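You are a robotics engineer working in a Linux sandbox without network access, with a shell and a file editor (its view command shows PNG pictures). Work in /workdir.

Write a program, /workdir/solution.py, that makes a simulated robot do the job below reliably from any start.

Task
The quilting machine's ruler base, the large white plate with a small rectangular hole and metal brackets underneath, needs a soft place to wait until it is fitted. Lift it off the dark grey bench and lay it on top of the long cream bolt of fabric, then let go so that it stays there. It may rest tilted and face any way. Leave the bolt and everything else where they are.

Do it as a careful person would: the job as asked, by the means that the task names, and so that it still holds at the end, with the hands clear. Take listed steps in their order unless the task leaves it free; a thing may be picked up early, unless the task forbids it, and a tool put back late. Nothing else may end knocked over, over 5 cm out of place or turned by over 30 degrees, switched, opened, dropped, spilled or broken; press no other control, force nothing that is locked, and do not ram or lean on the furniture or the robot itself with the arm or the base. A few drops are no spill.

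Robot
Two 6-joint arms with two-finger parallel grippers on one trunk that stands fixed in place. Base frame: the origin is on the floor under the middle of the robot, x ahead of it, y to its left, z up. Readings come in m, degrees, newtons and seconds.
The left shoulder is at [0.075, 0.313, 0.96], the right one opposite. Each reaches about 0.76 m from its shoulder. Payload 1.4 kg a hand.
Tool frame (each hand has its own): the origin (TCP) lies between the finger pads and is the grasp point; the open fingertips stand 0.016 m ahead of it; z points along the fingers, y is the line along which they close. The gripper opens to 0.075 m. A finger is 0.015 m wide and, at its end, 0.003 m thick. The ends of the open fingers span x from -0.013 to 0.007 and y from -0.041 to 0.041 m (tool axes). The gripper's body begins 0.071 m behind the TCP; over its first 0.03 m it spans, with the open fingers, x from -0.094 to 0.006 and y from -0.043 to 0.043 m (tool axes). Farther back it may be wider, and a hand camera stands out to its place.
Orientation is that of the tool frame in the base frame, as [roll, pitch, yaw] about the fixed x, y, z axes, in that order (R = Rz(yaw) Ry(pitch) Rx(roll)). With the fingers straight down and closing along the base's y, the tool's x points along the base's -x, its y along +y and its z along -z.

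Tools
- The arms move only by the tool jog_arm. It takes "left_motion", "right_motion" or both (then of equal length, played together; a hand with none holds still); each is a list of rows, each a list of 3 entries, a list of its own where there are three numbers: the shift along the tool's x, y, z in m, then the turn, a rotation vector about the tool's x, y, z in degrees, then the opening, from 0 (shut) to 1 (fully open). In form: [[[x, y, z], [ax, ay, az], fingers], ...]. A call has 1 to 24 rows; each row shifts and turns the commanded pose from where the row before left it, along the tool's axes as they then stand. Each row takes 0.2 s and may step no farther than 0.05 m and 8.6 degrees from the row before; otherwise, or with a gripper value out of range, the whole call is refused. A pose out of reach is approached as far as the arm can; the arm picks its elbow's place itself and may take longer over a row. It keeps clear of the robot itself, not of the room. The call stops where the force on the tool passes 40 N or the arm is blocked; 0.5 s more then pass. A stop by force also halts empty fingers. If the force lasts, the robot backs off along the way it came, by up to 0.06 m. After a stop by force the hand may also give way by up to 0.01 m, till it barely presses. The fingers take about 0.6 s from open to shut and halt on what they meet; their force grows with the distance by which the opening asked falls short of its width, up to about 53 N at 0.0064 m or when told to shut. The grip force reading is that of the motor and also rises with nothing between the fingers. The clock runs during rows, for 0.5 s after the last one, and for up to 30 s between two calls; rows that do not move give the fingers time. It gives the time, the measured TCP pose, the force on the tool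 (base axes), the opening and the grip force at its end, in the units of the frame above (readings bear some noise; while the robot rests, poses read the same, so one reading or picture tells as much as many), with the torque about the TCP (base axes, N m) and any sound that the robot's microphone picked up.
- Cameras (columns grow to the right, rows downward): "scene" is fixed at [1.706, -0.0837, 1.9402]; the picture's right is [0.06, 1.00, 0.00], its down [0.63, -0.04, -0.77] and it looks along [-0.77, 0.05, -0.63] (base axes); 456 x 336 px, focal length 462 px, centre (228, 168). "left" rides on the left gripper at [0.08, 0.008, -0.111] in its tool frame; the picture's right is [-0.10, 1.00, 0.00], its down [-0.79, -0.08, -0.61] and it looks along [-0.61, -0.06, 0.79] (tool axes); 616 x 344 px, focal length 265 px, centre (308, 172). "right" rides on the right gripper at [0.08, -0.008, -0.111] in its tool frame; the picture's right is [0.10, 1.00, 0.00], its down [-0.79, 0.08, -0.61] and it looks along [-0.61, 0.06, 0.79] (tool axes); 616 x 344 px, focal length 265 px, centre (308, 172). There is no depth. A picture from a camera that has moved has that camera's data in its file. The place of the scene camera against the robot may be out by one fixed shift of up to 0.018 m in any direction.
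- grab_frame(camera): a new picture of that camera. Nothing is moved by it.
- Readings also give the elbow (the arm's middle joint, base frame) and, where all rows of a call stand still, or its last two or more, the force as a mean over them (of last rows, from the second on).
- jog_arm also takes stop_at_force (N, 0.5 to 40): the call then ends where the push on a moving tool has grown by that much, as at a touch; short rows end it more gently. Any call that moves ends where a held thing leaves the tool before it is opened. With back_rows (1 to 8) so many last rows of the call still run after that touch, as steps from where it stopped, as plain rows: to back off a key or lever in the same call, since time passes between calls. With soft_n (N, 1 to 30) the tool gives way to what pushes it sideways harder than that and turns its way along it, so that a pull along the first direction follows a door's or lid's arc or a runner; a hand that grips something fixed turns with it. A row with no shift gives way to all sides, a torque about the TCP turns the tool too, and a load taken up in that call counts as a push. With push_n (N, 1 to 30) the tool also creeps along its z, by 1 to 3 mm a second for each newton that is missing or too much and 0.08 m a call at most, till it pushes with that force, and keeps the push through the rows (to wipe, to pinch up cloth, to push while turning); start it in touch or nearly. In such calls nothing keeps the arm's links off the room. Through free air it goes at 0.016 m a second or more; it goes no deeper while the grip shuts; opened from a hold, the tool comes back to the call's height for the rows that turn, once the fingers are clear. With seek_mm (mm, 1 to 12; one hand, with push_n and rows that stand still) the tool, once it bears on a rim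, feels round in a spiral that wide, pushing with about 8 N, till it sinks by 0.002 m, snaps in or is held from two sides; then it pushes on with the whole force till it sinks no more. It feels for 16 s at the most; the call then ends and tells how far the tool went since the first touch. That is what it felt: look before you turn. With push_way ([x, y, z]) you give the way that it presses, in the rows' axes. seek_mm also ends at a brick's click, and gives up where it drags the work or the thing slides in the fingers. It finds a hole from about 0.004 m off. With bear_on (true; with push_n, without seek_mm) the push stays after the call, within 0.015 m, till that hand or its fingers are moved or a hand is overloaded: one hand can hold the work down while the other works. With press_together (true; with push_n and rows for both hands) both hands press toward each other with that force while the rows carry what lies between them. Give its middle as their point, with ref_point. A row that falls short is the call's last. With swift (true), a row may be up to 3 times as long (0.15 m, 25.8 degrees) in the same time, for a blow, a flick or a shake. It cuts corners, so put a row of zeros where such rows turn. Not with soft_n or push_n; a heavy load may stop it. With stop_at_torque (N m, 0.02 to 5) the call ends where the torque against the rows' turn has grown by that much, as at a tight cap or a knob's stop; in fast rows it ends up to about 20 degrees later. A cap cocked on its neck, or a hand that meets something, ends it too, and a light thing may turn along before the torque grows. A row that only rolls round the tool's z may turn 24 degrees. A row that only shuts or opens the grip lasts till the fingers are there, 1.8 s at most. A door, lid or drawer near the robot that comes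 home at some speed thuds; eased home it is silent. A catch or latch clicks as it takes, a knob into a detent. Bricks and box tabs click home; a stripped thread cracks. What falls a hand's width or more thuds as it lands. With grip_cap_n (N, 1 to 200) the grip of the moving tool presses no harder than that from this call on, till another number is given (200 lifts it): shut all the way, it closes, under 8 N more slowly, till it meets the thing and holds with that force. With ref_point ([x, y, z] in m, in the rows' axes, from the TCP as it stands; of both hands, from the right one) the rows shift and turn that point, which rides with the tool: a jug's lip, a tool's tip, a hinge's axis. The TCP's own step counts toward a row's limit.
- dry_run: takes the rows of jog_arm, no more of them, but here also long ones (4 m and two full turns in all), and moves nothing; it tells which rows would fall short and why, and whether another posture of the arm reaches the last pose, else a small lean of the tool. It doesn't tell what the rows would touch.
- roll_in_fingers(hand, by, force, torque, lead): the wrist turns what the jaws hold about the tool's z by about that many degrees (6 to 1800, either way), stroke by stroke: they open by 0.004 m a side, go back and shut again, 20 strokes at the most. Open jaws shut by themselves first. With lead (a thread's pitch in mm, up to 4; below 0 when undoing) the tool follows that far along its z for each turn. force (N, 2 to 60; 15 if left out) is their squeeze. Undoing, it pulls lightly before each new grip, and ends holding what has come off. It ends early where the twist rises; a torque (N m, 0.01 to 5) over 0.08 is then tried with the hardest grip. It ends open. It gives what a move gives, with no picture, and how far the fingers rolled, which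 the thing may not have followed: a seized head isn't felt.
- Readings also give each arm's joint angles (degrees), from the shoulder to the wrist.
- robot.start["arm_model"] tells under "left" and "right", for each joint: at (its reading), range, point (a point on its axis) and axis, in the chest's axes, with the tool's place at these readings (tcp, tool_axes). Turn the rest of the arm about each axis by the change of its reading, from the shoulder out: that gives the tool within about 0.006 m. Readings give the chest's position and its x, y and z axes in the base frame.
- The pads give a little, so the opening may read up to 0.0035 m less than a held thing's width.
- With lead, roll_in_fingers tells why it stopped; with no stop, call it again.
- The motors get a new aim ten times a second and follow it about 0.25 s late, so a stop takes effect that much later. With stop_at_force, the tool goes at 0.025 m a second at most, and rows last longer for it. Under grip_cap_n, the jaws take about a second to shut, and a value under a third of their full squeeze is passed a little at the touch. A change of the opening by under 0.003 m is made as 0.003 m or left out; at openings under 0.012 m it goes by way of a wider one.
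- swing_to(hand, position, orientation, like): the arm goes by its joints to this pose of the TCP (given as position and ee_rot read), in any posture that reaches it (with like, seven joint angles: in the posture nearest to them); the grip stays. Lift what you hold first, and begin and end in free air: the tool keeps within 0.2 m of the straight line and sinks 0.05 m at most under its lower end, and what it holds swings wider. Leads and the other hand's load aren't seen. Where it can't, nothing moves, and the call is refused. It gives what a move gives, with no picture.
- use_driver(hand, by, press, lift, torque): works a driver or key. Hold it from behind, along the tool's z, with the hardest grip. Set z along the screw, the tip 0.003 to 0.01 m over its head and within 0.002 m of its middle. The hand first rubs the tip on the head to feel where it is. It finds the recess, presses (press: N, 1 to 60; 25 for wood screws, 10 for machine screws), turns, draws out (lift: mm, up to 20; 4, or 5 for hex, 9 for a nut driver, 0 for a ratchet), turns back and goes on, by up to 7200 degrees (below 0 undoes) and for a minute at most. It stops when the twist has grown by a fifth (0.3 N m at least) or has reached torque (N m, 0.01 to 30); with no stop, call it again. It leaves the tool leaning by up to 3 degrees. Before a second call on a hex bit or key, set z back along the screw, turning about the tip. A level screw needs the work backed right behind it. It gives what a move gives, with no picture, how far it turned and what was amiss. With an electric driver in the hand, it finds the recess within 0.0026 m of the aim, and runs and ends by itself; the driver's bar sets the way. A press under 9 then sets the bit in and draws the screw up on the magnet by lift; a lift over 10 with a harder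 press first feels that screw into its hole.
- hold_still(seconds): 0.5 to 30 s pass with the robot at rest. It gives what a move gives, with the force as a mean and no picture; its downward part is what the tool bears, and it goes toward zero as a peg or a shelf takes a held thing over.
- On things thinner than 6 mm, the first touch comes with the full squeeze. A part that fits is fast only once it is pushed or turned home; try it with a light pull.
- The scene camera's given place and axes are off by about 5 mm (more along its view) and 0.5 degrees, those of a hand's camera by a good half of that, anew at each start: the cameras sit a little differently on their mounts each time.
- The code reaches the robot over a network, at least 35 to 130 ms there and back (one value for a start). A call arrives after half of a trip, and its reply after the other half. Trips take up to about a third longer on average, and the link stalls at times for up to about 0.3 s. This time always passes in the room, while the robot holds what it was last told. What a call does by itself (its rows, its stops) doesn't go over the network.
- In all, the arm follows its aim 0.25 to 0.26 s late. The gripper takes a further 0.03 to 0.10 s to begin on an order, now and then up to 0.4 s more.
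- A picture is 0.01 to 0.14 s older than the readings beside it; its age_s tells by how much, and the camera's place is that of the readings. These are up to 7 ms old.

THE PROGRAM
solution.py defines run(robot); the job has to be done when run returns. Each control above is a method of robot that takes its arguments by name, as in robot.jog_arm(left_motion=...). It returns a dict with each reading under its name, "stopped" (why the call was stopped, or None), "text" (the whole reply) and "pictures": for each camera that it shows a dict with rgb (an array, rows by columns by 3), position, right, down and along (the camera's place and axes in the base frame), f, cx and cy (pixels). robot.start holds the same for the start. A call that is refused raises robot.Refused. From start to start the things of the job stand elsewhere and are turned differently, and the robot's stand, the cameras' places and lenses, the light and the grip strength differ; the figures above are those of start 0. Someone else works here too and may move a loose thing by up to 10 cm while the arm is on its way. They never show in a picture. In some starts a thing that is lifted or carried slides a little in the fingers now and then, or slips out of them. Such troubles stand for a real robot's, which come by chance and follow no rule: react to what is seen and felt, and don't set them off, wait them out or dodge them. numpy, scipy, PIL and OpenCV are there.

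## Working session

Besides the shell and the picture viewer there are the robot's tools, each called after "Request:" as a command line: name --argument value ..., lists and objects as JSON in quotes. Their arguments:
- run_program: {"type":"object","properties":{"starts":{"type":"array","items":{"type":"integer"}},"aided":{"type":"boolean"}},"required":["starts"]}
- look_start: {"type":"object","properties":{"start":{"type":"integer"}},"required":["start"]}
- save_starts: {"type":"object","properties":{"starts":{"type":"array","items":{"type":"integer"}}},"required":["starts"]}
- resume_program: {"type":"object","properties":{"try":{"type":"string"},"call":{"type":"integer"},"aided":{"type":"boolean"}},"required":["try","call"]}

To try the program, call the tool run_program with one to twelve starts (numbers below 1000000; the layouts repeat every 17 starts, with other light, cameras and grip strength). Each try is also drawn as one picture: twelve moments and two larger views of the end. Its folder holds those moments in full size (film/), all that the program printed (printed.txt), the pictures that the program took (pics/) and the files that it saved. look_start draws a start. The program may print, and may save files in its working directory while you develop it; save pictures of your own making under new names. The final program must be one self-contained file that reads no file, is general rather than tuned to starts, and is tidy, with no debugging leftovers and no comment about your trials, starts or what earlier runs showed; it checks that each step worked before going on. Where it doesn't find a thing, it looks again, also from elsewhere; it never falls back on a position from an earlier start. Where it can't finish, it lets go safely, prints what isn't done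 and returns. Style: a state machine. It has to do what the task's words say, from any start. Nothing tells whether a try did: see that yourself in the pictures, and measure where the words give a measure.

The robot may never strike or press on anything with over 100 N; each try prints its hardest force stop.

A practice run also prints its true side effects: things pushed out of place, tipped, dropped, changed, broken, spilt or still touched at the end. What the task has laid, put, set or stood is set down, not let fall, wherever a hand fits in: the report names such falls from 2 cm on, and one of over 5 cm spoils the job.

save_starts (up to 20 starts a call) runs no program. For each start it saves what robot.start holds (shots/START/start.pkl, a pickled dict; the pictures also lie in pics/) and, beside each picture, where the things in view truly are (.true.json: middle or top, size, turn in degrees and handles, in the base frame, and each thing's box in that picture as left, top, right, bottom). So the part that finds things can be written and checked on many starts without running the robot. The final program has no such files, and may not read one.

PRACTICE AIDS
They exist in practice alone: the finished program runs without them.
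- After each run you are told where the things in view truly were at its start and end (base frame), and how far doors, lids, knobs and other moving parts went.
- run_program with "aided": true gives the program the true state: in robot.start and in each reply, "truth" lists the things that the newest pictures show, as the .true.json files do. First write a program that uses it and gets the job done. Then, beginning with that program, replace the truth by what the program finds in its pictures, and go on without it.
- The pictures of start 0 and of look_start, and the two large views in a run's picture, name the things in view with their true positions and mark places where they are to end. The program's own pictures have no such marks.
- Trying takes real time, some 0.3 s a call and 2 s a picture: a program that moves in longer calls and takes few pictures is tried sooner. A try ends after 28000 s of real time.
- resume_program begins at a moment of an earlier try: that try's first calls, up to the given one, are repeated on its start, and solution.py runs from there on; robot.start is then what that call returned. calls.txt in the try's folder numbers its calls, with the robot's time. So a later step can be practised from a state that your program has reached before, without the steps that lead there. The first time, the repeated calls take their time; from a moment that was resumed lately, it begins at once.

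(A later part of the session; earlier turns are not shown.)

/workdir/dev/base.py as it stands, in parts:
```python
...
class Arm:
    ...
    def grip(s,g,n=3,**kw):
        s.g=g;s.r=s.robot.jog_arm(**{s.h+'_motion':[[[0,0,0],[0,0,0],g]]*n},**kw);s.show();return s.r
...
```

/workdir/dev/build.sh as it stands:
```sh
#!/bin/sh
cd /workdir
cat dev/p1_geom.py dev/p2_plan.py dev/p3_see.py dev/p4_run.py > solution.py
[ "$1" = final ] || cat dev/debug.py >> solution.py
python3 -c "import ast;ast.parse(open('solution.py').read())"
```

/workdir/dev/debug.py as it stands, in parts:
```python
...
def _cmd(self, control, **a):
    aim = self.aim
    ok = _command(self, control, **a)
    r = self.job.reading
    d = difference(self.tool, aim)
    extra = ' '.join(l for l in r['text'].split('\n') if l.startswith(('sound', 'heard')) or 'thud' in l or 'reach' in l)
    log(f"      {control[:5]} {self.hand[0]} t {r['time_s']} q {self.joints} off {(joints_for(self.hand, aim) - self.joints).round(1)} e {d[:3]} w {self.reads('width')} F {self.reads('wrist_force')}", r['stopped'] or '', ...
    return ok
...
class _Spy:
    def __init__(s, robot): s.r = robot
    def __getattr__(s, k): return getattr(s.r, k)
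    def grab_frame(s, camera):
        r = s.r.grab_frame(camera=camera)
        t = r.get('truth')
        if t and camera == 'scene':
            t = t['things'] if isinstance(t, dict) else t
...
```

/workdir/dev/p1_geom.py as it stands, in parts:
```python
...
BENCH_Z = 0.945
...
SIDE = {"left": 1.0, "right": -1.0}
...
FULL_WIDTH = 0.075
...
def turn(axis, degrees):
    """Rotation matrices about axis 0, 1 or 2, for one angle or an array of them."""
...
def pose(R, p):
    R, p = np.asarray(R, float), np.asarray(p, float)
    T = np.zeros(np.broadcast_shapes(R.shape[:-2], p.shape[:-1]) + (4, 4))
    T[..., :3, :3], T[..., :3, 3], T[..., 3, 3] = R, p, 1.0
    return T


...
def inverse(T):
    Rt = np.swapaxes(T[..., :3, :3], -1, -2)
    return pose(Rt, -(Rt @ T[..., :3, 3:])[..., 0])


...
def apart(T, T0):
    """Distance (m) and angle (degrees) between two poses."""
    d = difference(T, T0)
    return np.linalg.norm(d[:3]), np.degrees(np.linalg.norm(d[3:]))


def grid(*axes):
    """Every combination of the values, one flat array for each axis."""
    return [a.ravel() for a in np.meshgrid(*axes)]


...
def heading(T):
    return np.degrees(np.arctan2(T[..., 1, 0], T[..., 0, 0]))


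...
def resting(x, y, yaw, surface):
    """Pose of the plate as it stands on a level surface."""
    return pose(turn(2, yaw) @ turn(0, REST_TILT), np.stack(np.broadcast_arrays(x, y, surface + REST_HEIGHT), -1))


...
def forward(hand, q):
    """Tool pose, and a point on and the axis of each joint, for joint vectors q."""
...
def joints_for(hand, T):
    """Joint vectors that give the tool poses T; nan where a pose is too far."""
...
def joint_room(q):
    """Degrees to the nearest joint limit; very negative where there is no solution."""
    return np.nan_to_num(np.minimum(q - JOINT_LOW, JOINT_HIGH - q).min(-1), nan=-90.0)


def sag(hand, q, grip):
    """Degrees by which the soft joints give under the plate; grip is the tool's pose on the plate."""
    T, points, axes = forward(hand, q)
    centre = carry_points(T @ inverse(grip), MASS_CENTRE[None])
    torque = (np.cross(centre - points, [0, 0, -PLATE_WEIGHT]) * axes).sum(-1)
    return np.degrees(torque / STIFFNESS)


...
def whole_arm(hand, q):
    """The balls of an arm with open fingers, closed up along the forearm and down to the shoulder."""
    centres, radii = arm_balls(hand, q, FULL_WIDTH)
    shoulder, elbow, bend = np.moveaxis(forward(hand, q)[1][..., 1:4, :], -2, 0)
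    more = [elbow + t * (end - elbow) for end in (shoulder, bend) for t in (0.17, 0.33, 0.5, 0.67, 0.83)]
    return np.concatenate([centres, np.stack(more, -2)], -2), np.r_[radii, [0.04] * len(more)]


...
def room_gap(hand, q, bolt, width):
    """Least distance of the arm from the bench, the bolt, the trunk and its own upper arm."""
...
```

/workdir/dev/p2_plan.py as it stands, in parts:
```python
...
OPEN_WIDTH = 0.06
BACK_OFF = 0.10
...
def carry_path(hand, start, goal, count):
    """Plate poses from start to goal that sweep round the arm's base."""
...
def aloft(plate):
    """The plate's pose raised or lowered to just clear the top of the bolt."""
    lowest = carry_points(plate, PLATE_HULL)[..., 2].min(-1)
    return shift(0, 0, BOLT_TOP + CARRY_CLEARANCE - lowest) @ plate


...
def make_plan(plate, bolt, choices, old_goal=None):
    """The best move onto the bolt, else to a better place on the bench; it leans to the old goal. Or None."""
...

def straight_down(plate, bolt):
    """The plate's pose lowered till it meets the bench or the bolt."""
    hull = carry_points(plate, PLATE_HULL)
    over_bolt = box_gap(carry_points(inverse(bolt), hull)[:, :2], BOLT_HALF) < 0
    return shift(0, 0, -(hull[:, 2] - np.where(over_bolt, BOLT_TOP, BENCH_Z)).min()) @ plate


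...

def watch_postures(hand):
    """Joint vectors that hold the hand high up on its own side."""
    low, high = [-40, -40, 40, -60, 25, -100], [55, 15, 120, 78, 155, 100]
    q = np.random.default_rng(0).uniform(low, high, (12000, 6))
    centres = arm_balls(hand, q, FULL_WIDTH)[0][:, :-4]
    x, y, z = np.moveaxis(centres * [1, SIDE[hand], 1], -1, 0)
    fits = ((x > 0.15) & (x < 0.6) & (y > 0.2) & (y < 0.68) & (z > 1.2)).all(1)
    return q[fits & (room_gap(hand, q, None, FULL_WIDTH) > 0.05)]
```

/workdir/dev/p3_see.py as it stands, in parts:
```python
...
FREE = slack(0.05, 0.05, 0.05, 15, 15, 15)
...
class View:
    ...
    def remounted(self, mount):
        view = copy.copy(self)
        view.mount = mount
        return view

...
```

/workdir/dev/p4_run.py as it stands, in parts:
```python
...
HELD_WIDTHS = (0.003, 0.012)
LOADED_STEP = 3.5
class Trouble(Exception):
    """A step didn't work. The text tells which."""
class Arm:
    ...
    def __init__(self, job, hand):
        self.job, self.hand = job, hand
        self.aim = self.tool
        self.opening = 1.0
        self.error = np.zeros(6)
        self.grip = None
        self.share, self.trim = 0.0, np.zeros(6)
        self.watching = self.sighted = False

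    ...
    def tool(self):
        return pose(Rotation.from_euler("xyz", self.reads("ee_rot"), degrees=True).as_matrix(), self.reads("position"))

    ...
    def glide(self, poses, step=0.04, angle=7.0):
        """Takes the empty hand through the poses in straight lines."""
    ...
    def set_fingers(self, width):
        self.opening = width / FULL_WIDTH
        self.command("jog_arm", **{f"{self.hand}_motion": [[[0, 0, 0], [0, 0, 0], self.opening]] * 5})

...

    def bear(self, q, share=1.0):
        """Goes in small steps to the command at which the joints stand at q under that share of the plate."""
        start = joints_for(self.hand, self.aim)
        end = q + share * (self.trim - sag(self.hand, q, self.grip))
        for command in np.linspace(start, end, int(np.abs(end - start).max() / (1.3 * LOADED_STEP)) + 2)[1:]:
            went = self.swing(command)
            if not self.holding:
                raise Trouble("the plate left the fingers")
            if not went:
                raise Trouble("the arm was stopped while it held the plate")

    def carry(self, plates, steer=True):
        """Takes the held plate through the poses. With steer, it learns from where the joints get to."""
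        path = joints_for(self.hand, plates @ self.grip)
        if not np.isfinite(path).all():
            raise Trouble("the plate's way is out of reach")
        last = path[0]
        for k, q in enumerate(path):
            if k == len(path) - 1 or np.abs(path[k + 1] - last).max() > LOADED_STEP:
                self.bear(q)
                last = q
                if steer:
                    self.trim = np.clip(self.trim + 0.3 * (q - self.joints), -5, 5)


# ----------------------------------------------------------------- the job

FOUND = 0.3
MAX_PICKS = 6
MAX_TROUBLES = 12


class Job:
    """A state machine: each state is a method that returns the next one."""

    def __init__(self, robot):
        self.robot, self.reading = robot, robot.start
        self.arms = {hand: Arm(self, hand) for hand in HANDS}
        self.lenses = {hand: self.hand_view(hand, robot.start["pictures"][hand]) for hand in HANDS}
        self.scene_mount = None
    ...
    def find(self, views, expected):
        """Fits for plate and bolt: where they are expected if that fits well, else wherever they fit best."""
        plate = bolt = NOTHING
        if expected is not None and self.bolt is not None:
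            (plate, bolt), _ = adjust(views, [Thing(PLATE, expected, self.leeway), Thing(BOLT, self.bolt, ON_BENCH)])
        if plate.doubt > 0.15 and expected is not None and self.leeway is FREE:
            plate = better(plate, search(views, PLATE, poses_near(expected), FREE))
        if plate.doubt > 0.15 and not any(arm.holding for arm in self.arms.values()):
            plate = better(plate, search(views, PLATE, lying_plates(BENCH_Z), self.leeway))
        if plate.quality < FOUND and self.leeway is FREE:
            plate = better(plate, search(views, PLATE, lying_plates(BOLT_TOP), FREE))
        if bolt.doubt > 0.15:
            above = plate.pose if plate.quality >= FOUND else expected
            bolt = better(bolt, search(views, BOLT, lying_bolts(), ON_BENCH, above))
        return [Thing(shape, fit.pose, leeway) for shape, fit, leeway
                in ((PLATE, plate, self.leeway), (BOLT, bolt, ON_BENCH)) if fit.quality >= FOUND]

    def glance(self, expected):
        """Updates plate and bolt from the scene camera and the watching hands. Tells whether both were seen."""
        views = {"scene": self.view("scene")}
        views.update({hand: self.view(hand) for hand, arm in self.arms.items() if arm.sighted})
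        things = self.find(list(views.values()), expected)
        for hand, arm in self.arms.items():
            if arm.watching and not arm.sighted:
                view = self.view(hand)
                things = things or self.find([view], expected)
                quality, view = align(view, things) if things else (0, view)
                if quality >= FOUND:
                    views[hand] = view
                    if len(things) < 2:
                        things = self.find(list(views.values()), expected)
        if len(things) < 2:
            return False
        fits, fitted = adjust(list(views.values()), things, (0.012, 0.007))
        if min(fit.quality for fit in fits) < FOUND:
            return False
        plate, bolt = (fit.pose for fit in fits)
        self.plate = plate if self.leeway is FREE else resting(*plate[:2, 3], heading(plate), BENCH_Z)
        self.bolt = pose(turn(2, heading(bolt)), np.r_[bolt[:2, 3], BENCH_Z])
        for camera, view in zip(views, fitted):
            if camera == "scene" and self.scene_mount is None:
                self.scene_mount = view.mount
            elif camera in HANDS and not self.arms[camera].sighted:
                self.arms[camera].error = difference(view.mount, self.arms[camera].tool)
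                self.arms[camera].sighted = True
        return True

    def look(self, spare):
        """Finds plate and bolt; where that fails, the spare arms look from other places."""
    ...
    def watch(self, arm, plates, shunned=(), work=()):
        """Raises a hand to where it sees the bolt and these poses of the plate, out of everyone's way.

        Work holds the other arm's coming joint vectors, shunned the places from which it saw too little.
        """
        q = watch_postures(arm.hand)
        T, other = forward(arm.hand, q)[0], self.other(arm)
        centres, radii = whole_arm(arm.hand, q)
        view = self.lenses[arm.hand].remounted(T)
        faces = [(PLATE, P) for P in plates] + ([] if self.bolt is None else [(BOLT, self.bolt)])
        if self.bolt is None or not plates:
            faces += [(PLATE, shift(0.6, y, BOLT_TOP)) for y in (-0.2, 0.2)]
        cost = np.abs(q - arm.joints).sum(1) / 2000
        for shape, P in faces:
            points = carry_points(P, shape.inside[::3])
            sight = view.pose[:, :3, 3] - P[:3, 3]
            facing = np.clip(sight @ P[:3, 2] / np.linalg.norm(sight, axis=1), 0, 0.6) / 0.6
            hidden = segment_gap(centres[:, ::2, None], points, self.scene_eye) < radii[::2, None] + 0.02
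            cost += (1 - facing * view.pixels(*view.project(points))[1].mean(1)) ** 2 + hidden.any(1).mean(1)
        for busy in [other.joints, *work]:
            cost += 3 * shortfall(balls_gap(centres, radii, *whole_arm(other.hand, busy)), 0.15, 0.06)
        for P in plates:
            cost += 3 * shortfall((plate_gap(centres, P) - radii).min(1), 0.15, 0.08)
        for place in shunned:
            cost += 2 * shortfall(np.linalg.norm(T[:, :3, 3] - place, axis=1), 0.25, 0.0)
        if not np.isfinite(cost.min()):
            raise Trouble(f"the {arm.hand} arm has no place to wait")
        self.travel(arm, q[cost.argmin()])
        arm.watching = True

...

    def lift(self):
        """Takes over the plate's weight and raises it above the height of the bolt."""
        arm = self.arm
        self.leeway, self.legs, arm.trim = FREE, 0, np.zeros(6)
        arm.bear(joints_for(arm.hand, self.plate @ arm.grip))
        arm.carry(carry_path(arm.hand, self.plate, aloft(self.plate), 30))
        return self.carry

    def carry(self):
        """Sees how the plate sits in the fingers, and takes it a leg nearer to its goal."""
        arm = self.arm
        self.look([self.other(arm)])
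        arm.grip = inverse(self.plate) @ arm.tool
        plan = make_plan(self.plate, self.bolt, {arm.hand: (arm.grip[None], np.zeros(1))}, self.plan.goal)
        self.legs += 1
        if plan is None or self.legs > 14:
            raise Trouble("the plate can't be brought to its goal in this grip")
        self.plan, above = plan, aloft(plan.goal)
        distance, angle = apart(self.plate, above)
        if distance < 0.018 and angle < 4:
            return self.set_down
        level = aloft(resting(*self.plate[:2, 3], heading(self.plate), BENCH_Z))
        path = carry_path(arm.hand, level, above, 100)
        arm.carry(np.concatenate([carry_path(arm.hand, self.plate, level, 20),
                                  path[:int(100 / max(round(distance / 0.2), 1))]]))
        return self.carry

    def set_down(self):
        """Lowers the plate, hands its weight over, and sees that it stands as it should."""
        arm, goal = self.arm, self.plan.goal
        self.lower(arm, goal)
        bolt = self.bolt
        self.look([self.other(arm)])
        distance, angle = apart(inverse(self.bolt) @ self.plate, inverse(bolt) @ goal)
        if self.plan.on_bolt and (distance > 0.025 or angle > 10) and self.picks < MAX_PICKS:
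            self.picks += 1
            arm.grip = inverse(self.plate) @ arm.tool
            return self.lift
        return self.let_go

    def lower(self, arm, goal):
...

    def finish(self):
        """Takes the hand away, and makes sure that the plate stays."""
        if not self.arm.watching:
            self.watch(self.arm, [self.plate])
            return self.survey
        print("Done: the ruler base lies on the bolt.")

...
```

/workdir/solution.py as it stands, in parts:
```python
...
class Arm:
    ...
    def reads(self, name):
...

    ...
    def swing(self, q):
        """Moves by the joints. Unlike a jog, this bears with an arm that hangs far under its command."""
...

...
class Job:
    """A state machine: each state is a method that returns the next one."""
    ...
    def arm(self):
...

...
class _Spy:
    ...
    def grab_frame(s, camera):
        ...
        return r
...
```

View /workdir/dev/s.png

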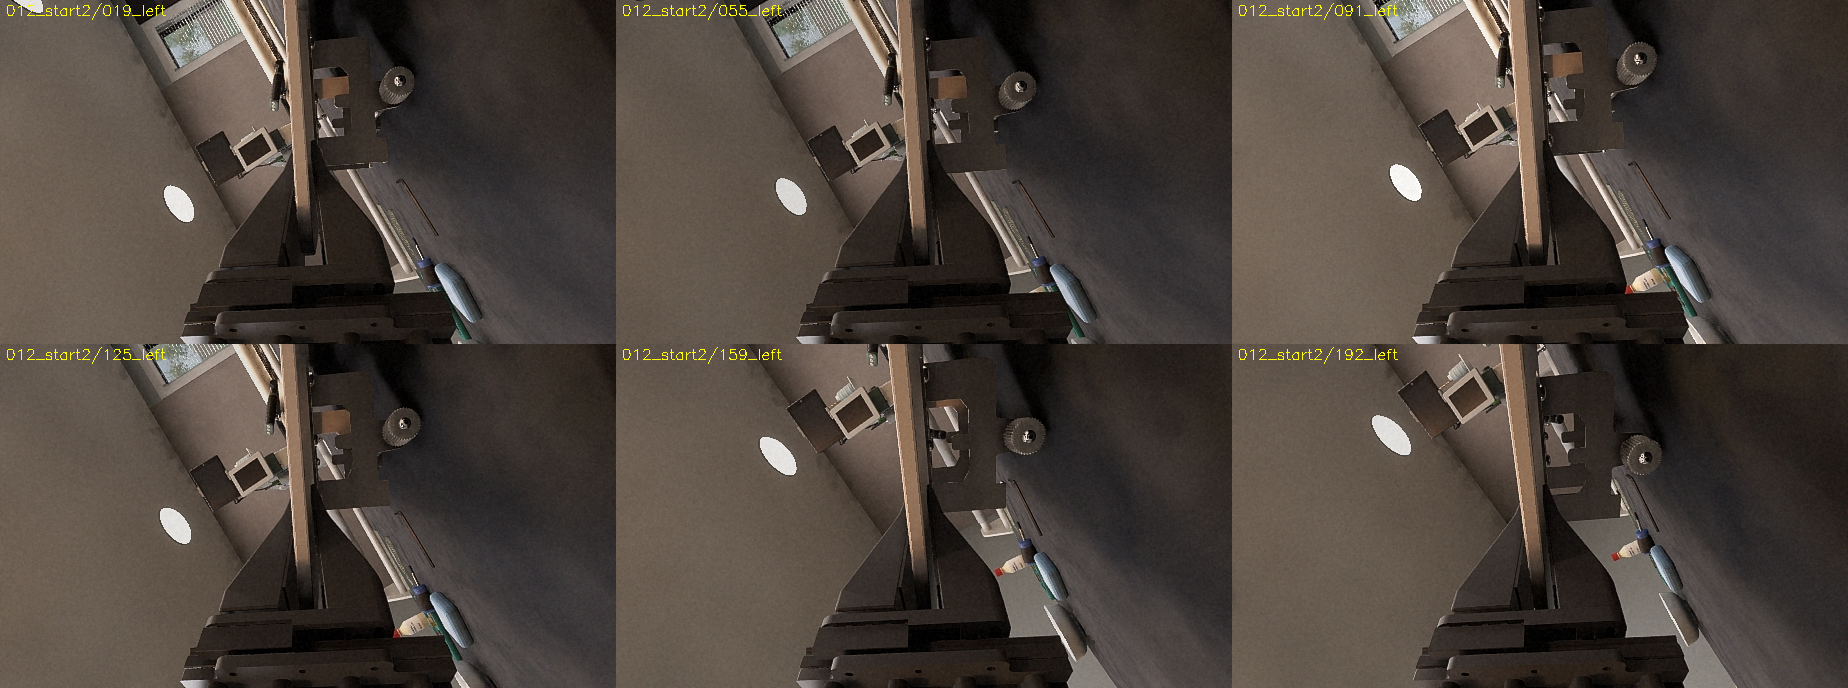

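```bash
cd /workdir; cat > dev/exp2.py <<'E'

def run(robot):
    job = Job(_Spy(robot)); arm = job.arms['left']; arm.opening = 0.0
    def show(tag):
        r = robot.grab_frame(camera='scene'); t = r['truth']; t = t['things'] if isinstance(t, dict) else t
        x = next(x for x in t if x['name'] == 'ruler base')
        print(tag, job.reading['time_s'], arm.joints, arm.reads('width'), arm.reads('finger_force'), x['centre'], x['yaw'], x['tilt'], job.reading['stopped'])
    show('start')
    q = np.array([-32.4, -11.4, 123.1, 15.7, 24.8, 35.4]) + [0, -2.5, -2.5, -5., -6.5, 0.8]
    arm.swing(q); show('swing'); print(job.reading['text'][-300:])
    for i in range(3):
        job.reading = robot.hold_still(seconds=.5); show('hold')
    robot.grab_frame(camera='left')
    for i in range(5):
        q = q + [0, -.3, -3, 3, 0, 0]
        arm.swing(q); show('swing')
    robot.grab_frame(camera='left')
E
dev/build.sh; cat dev/exp2.py >> solution.py
```

```text
(no output)
```

Request:
resume_program --try "011_start2" --call 18 --aided true

```text
start 2: the program crashed; ended at 23 s after 0 calls; force stops 0; side effects: ruler base is still touched; picture: runs/013_start2/film.png
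truly, at the start (base frame, m): ruler base middle [0.528, 0.263, 0.974], turned 3.0 degrees; fabric bolt middle [0.622, -0.188, 0.967], turned -18.0 degrees; clamp bracket middle [0.478, 0.29, 1.001], slid to 0.0 (shut -0.002, open 0.0); left bench drawer middle [0.525, 0.474, 0.847], slid to 0.0 (shut 0.0, open 0.34); hex key middle [0.65, 0.45, 0.947], turned -80.0 degrees
truly, at the end (base frame, m): ruler base middle [0.527, 0.262, 0.982], turned 2.0 degrees; fabric bolt middle [0.622, -0.188, 0.967], turned -18.0 degrees; clamp bracket middle [0.478, 0.289, 1.012], slid to 0.0 (shut -0.002, open 0.0); left bench drawer middle [0.525, 0.474, 0.847], slid to 0.0 (shut 0.0, open 0.34); hex key middle [0.65, 0.45, 0.947], turned -80.0 degrees
truly, parts that move: clamp bracket slides from -2 (shut) to 0 (open) mm: 0 at the start, 0 to 0 on the way, 0 at the end; left bench drawer slides from 0 (shut) to 340 (open) mm: 0 at the start, 0 to 0 on the way, 0 at the end
Traceback (most recent call last):
  File "solution.py", line 1303, in run
    job = Job(_Spy(robot)); arm = job.arms['left']; arm.opening = 0.0
  File "solution.py", line 918, in __init__
    self.lenses = {hand: self.hand_view(hand, robot.start["pictures"][hand]) for hand in HANDS}
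                                              ~~~~~~~~~~~~~~~~~~~~~~~^^^^^^
KeyError: 'left'
```

```bash
cd /workdir; python3 - <<'E'
s=open('dev/debug.py').read()
s=s.replace("    def __init__(s, robot): s.r = robot\n","""    def __init__(s, robot):
        s.r = robot; s.start = dict(robot.start)
        if len(s.start.get('pictures') or {}) < 3:
            if 'time_s' not in s.start: s.start = dict(robot.hold_still(seconds=.5))
            s.start['pictures'] = {c: robot.grab_frame(camera=c)['pictures'][c] for c in ('scene', 'left', 'right')}
""")
s=s.replace("w {self.reads('width')} F","w {self.reads('width')} {self.reads('finger_force')} F")
open('dev/debug.py','w').write(s)
E
dev/build.sh; cat dev/exp2.py >> solution.py
```

```text
(no output)
```

Request:
resume_program --try "011_start2" --call 18 --aided true

```text
start 2: the program ran to its end; ended at 33 s after 24 calls; force stops 0; side effects: ruler base is still touched; picture: runs/014_start2/film.png
truly, at the start (base frame, m): ruler base middle [0.528, 0.263, 0.974], turned 3.0 degrees; fabric bolt middle [0.622, -0.188, 0.967], turned -18.0 degrees; clamp bracket middle [0.478, 0.29, 1.001], slid to 0.0 (shut -0.002, open 0.0); left bench drawer middle [0.525, 0.474, 0.847], slid to 0.0 (shut 0.0, open 0.34); hex key middle [0.65, 0.45, 0.947], turned -80.0 degrees
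truly, at the end (base frame, m): ruler base middle [0.515, 0.247, 1.061], turned -4.0 degrees; fabric bolt middle [0.622, -0.188, 0.967], turned -18.0 degrees; clamp bracket middle [0.471, 0.278, 1.093], slid to 0.0 (shut -0.002, open 0.0); knurled clamp knob middle [0.467, 0.296, 1.051], turned to 0.0 degrees (shut 0.0, open 1584.0); hex key middle [0.65, 0.45, 0.947], turned -80.0 degrees; terry wiping pad middle [0.65, 0.59, 0.956]
truly, parts that move: clamp bracket slides from -2 (shut) to 0 (open) mm: 0 at the start, 0 to 0 on the way, 0 at the end; left bench drawer slides from 0 (shut) to 340 (open) mm: 0 at the start, 0 to 0 on the way, 0 at the end; knurled clamp knob turns from 0 (shut) to 1584 (open) degrees: 0 at the start, 0 to 0 on the way, 0 at the end
start 22.5 [-32.5 -10.5 126.4  13.5  26.5  35.5] 0.0065 51.1 [0.527, 0.262, 0.982] 2.0 27 None
swing 23.9 [-32.4 -10.9 122.7  17.6  25.8  34.8] 0.0104 4.6 [0.518, 0.26, 0.993] 6.0 24 None
]
right_wrist_torque: [0.03, 0.06, -0.03]
right_width: 0.0749
right_finger_force: 0.1
right_joint angles: [-21.1, -9.3, 0.0, 43.4, 71.3, 76.9, -63.7]
right_elbow: [0.0389, -0.292, 1.2209]
chest position: [0.0, 0.0, 0.9601]
chest axes: [[1.0, 0.0, -0.0001], [0.0, 1.0, -0.0001], [0.0001, 0.0001, 1.0]]
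hold 25.2 [-32.4 -12.1 122.6  16.8  26.3  34.9] 0.0065 51.2 [0.519, 0.247, 1.002] -4.0 29 None
hold 26.4 [-32.4 -12.1 122.6  16.8  26.3  34.9] 0.0065 51.1 [0.519, 0.247, 1.002] -4.0 29 None
hold 27.6 [-32.4 -12.1 122.7  16.8  26.3  34.9] 0.0065 50.6 [0.519, 0.247, 1.002] -4.0 29 None
swing 28.7 [-32.5 -12.2 120.7  20.4  26.7  34.6] 0.0065 51.1 [0.516, 0.247, 1.005] -4.0 28 None
swing 29.7 [-32.4 -12.3 117.7  23.   26.9  34.6] 0.0065 50.8 [0.518, 0.249, 1.019] -4.0 29 None
swing 30.6 [-32.3 -12.4 114.5  26.2  27.   34.5] 0.0065 50.9 [0.518, 0.248, 1.034] -4.0 29 None
swing 31.6 [-32.4 -12.6 111.7  29.   27.   34.5] 0.0065 51.2 [0.517, 0.248, 1.047] -4.0 29 None
swing 32.6 [-32.3 -12.7 108.7  32.1  27.1  34.6] 0.0065 50.2 [0.515, 0.247, 1.061] -4.0 29 None
```

```bash
cd /workdir; python3 - <<'E'
s=open('dev/p2_plan.py').read()
a=s.index("def watch_postures")
s=s[:a]+'''def watch_postures(hand, target):
    """Joint vectors that hold the hand high up on its own side, with the target showing above its fingers."""
    x, y, z, roll = grid(np.arange(0.25, 0.56, 0.1), SIDE[hand] * np.arange(0.2, 0.61, 0.1),
                         np.arange(1.24, 1.5, 0.08), np.arange(0, 360, 20))
    dx, dy, dz = (target - np.c_[x, y, z]).T
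    azimuth, polar = np.degrees([np.arctan2(dy, dx), np.arctan2(np.hypot(dx, dy), dz)])
    q = joints_for(hand, pose(turn(2, azimuth) @ turn(1, polar) @ turn(2, roll) @ turn(1, 20), np.c_[x, y, z]))
    q = q[joint_room(q) > 8]
    return q[(q[:, 2] > 30) & (room_gap(hand, q, None, FULL_WIDTH) > 0.04)]
'''
s=s.replace('''def straight_down(plate, bolt):
    """The plate's pose lowered till it meets the bench or the bolt."""
    hull''','''def levelled(plate):
    """The plate as it would stand on the bench where it is."""
    return resting(*plate[:2, 3], heading(plate), BENCH_Z)


def straight_down(plate, bolt):
    """Where the plate meets the bench or the bolt when it is lowered in its resting attitude."""
    plate = levelled(plate)
    hull''')
open('dev/p2_plan.py','w').write(s)

s=open('dev/p4_run.py').read()
a=s.index("    def bear(self");b=s.index("# ----------------------------------------------------------------- the job")
s=s[:a]+'''    def bear(self, q, share=1.0):
        """Goes in small steps to the command at which the joints stand at q under that share of the plate.

        Tells whether it got there with the grip firm all the way.
        """
        start = joints_for(self.hand, self.aim)
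        end = q + share * (self.trim - sag(self.hand, q, self.grip))
        for command in np.linspace(start, end, int(np.abs(end - start).max() / (1.4 * LOADED_STEP)) + 2)[1:]:
            width, force = self.reads("width"), self.reads("finger_force")
            went = self.swing(command)
            if not (went and abs(self.reads("width") - width) < 0.0015 and self.reads("finger_force") > 0.7 * force):
                self.job.reading = self.job.robot.hold_still(seconds=0.5)
                if not self.holding:
                    raise Trouble("the plate slipped from the grip")
                return False
        return True

    def carry(self, plates, free=True):
        """Takes the held plate through the poses, and tells whether nothing got in the way.

        While the plate hangs free, the command is trimmed by how the joints miss their marks.
        """
        path = joints_for(self.hand, plates @ self.grip)
        if not np.isfinite(path).all():
            raise Trouble("the plate's way is out of reach")
        last = path[0]
        for k, q in enumerate(path):
            if k == len(path) - 1 or np.abs(path[k + 1] - last).max() > LOADED_STEP:
                last, self.borne = q, plates[k]
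                if not self.bear(q):
                    return False
                if free:
                    self.trim = np.clip(self.trim + 0.3 * (q - self.joints), -5, 5)
                    if apart(self.tool @ inverse(self.grip), plates[k])[0] > 0.03:
                        return False
        return True


'''+s[b:]
s=s.replace("        self.grip = None\n        self.share, self.trim = 0.0, np.zeros(6)\n","        self.grip = self.borne = None\n        self.trim = np.zeros(6)\n")
s=s.replace("not any(arm.holding for arm in self.arms.values())","all(arm.grip is None for arm in self.arms.values())")
s=s.replace("resting(*plate[:2, 3], heading(plate), BENCH_Z)","levelled(plate)").replace("aloft(resting(*self.plate[:2, 3], heading(self.plate), BENCH_Z))","aloft(levelled(self.plate))")
s=s.replace('''        q = watch_postures(arm.hand)
        T, other = forward(arm.hand, q)[0], self.other(arm)
        centres, radii = whole_arm(arm.hand, q)
        view = self.lenses[arm.hand].remounted(T)
''','').replace('''        cost = np.abs(q - arm.joints).sum(1) / 2000
''','''        q = watch_postures(arm.hand, np.mean([P[:3, 3] for _, P in faces], 0))
        T, other = forward(arm.hand, q)[0], self.other(arm)
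        centres, radii = whole_arm(arm.hand, q)
        view = self.lenses[arm.hand].remounted(T)
        cost = np.abs(q - arm.joints).sum(1) / 2000
''')
a=s.index("    def lift(self)");b=s.index("    def finish(self)")
s=s[:a]+'''    def lift(self):
        """Takes over the plate's weight and raises it above the height of the bolt."""
        arm = self.arm
        self.leeway, self.legs, arm.trim, arm.borne = FREE, 0, np.zeros(6), self.plate
        if arm.bear(joints_for(arm.hand, self.plate @ arm.grip)):
            arm.carry(carry_path(arm.hand, self.plate, aloft(self.plate), 30))
        return self.carry

    def carry(self):
        """Sees how the plate sits in the fingers, and takes it a leg nearer to its goal."""
        arm = self.arm
        self.look([self.other(arm)])
        arm.grip = inverse(self.plate) @ arm.tool
        plan = make_plan(self.plate, self.bolt, {arm.hand: (arm.grip[None], np.zeros(1))}, self.plan.goal)
        self.legs += 1
        if plan is None or self.legs > 20:
            raise Trouble("the plate can't be brought to its goal in this grip")
        self.plan, above, level = plan, aloft(plan.goal), aloft(levelled(self.plate))
        distance, angle = apart(self.plate, above)
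        if distance < 0.018 and angle < 4:
            return self.set_down
        if self.plate[2, 3] < level[2, 3] - 0.02 or apart(self.plate, level)[1] > 6:
            arm.carry(carry_path(arm.hand, self.plate, level, 30))
        else:
            arm.carry(carry_path(arm.hand, level, above, 100)[:int(100 / max(round(distance / 0.14), 1))])
        return self.carry

    def set_down(self):
        """Lowers the plate, hands its weight over, and sees that it stands as it should."""
        arm, goal, bolt = self.arm, self.plan.goal, self.bolt
        if not self.lower(arm, goal):
            return self.carry
        self.look([self.other(arm)])
        distance, angle = apart(inverse(self.bolt) @ self.plate, inverse(bolt) @ goal)
        if self.plan.on_bolt and (distance > 0.025 or angle > 10) and self.picks < MAX_PICKS:
            self.picks += 1
            arm.grip = inverse(self.plate) @ arm.tool
            return self.lift
        return self.let_go

    def lower(self, arm, goal):
        q = joints_for(arm.hand, goal @ arm.grip)
        return (arm.carry(carry_path(arm.hand, arm.tool @ inverse(arm.grip), goal, 30), free=False)
                and all(arm.bear(q, share) for share in (0.8, 0.6, 0.4, 0.2, 0.0))
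                and all(arm.bear(arm.joints, 0.0) for _ in range(2)))

    def let_go(self):
        """Opens the fingers and draws them off the plate along its faces."""
        arm, normal = self.arm, self.plate[:3, 2]
        arm.grip, self.near_plate = None, False
        arm.set_fingers(OPEN_WIDTH)
        out = np.cross(normal, np.cross(normal, arm.tool[:3, 2]))
        poses = pose(np.eye(3), np.linspace(0, BACK_OFF, 11)[:, None] * out / np.linalg.norm(out)) @ arm.aim
        arm.glide(poses[np.logical_and.accumulate(joint_room(joints_for(arm.hand, poses)) > 1)], 0.012)
        return self.survey

    def recover(self):
        """After trouble: puts down what is held, where it is, and gets the hand clear."""
        if not self.near_plate:
            return self.give_up if self.giving_up else self.survey
        arm = self.arm
        if arm.grip is not None:
            self.plate = straight_down(arm.borne, self.bolt)
            if arm.reads("width") > HELD_WIDTHS[0] and not self.lower(arm, self.plate):
                raise Trouble("the plate hasn't come to rest")
        return self.let_go

'''+s[b:]
open('dev/p4_run.py','w').write(s)
E
dev/build.sh
```

```text
(no output)
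```

Request:
run_program --starts '[2]' --aided true

```text
start 2: the program ran to its end; ended at 108 s after 106 calls; force stops 0; side effects: none; picture: runs/015_start2/film.png
truly, at the start (base frame, m): ruler base middle [0.528, 0.263, 0.974], turned 3.0 degrees; fabric bolt middle [0.622, -0.188, 0.967], turned -18.0 degrees; clamp bracket middle [0.478, 0.29, 1.001], slid to 0.0 (shut -0.002, open 0.0); left bench drawer middle [0.525, 0.474, 0.847], slid to 0.0 (shut 0.0, open 0.34); hex key middle [0.65, 0.45, 0.947], turned -80.0 degrees
truly, at the end (base frame, m): ruler base middle [0.582, -0.203, 1.016], turned 31.0 degrees; fabric bolt middle [0.622, -0.188, 0.966], turned -18.0 degrees; clamp bracket middle [0.525, -0.203, 1.043], slid to -0.0 (shut -0.002, open 0.0); knurled clamp knob middle [0.515, -0.191, 1.0], turned to 0.2 degrees (shut 0.0, open 1584.0); hex key middle [0.65, 0.45, 0.947], turned -80.0 degrees
truly, parts that move: clamp bracket slides from -2 (shut) to 0 (open) mm: 0 at the start, 0 to 0 on the way, -0 at the end; left bench drawer slides from 0 (shut) to 340 (open) mm: 0 at the start, 0 to 0 on the way, 0 at the end; knurled clamp knob turns from 0 (shut) to 1584 (open) degrees: 0 at the start, 0 to 0.2 on the way, 0.2 at the end; right bench drawer slides from 0 (shut) to 340 (open) mm: 0 at the start, 0 to 0 on the way, 0 at the end
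Done: the ruler base lies on the bolt.
```

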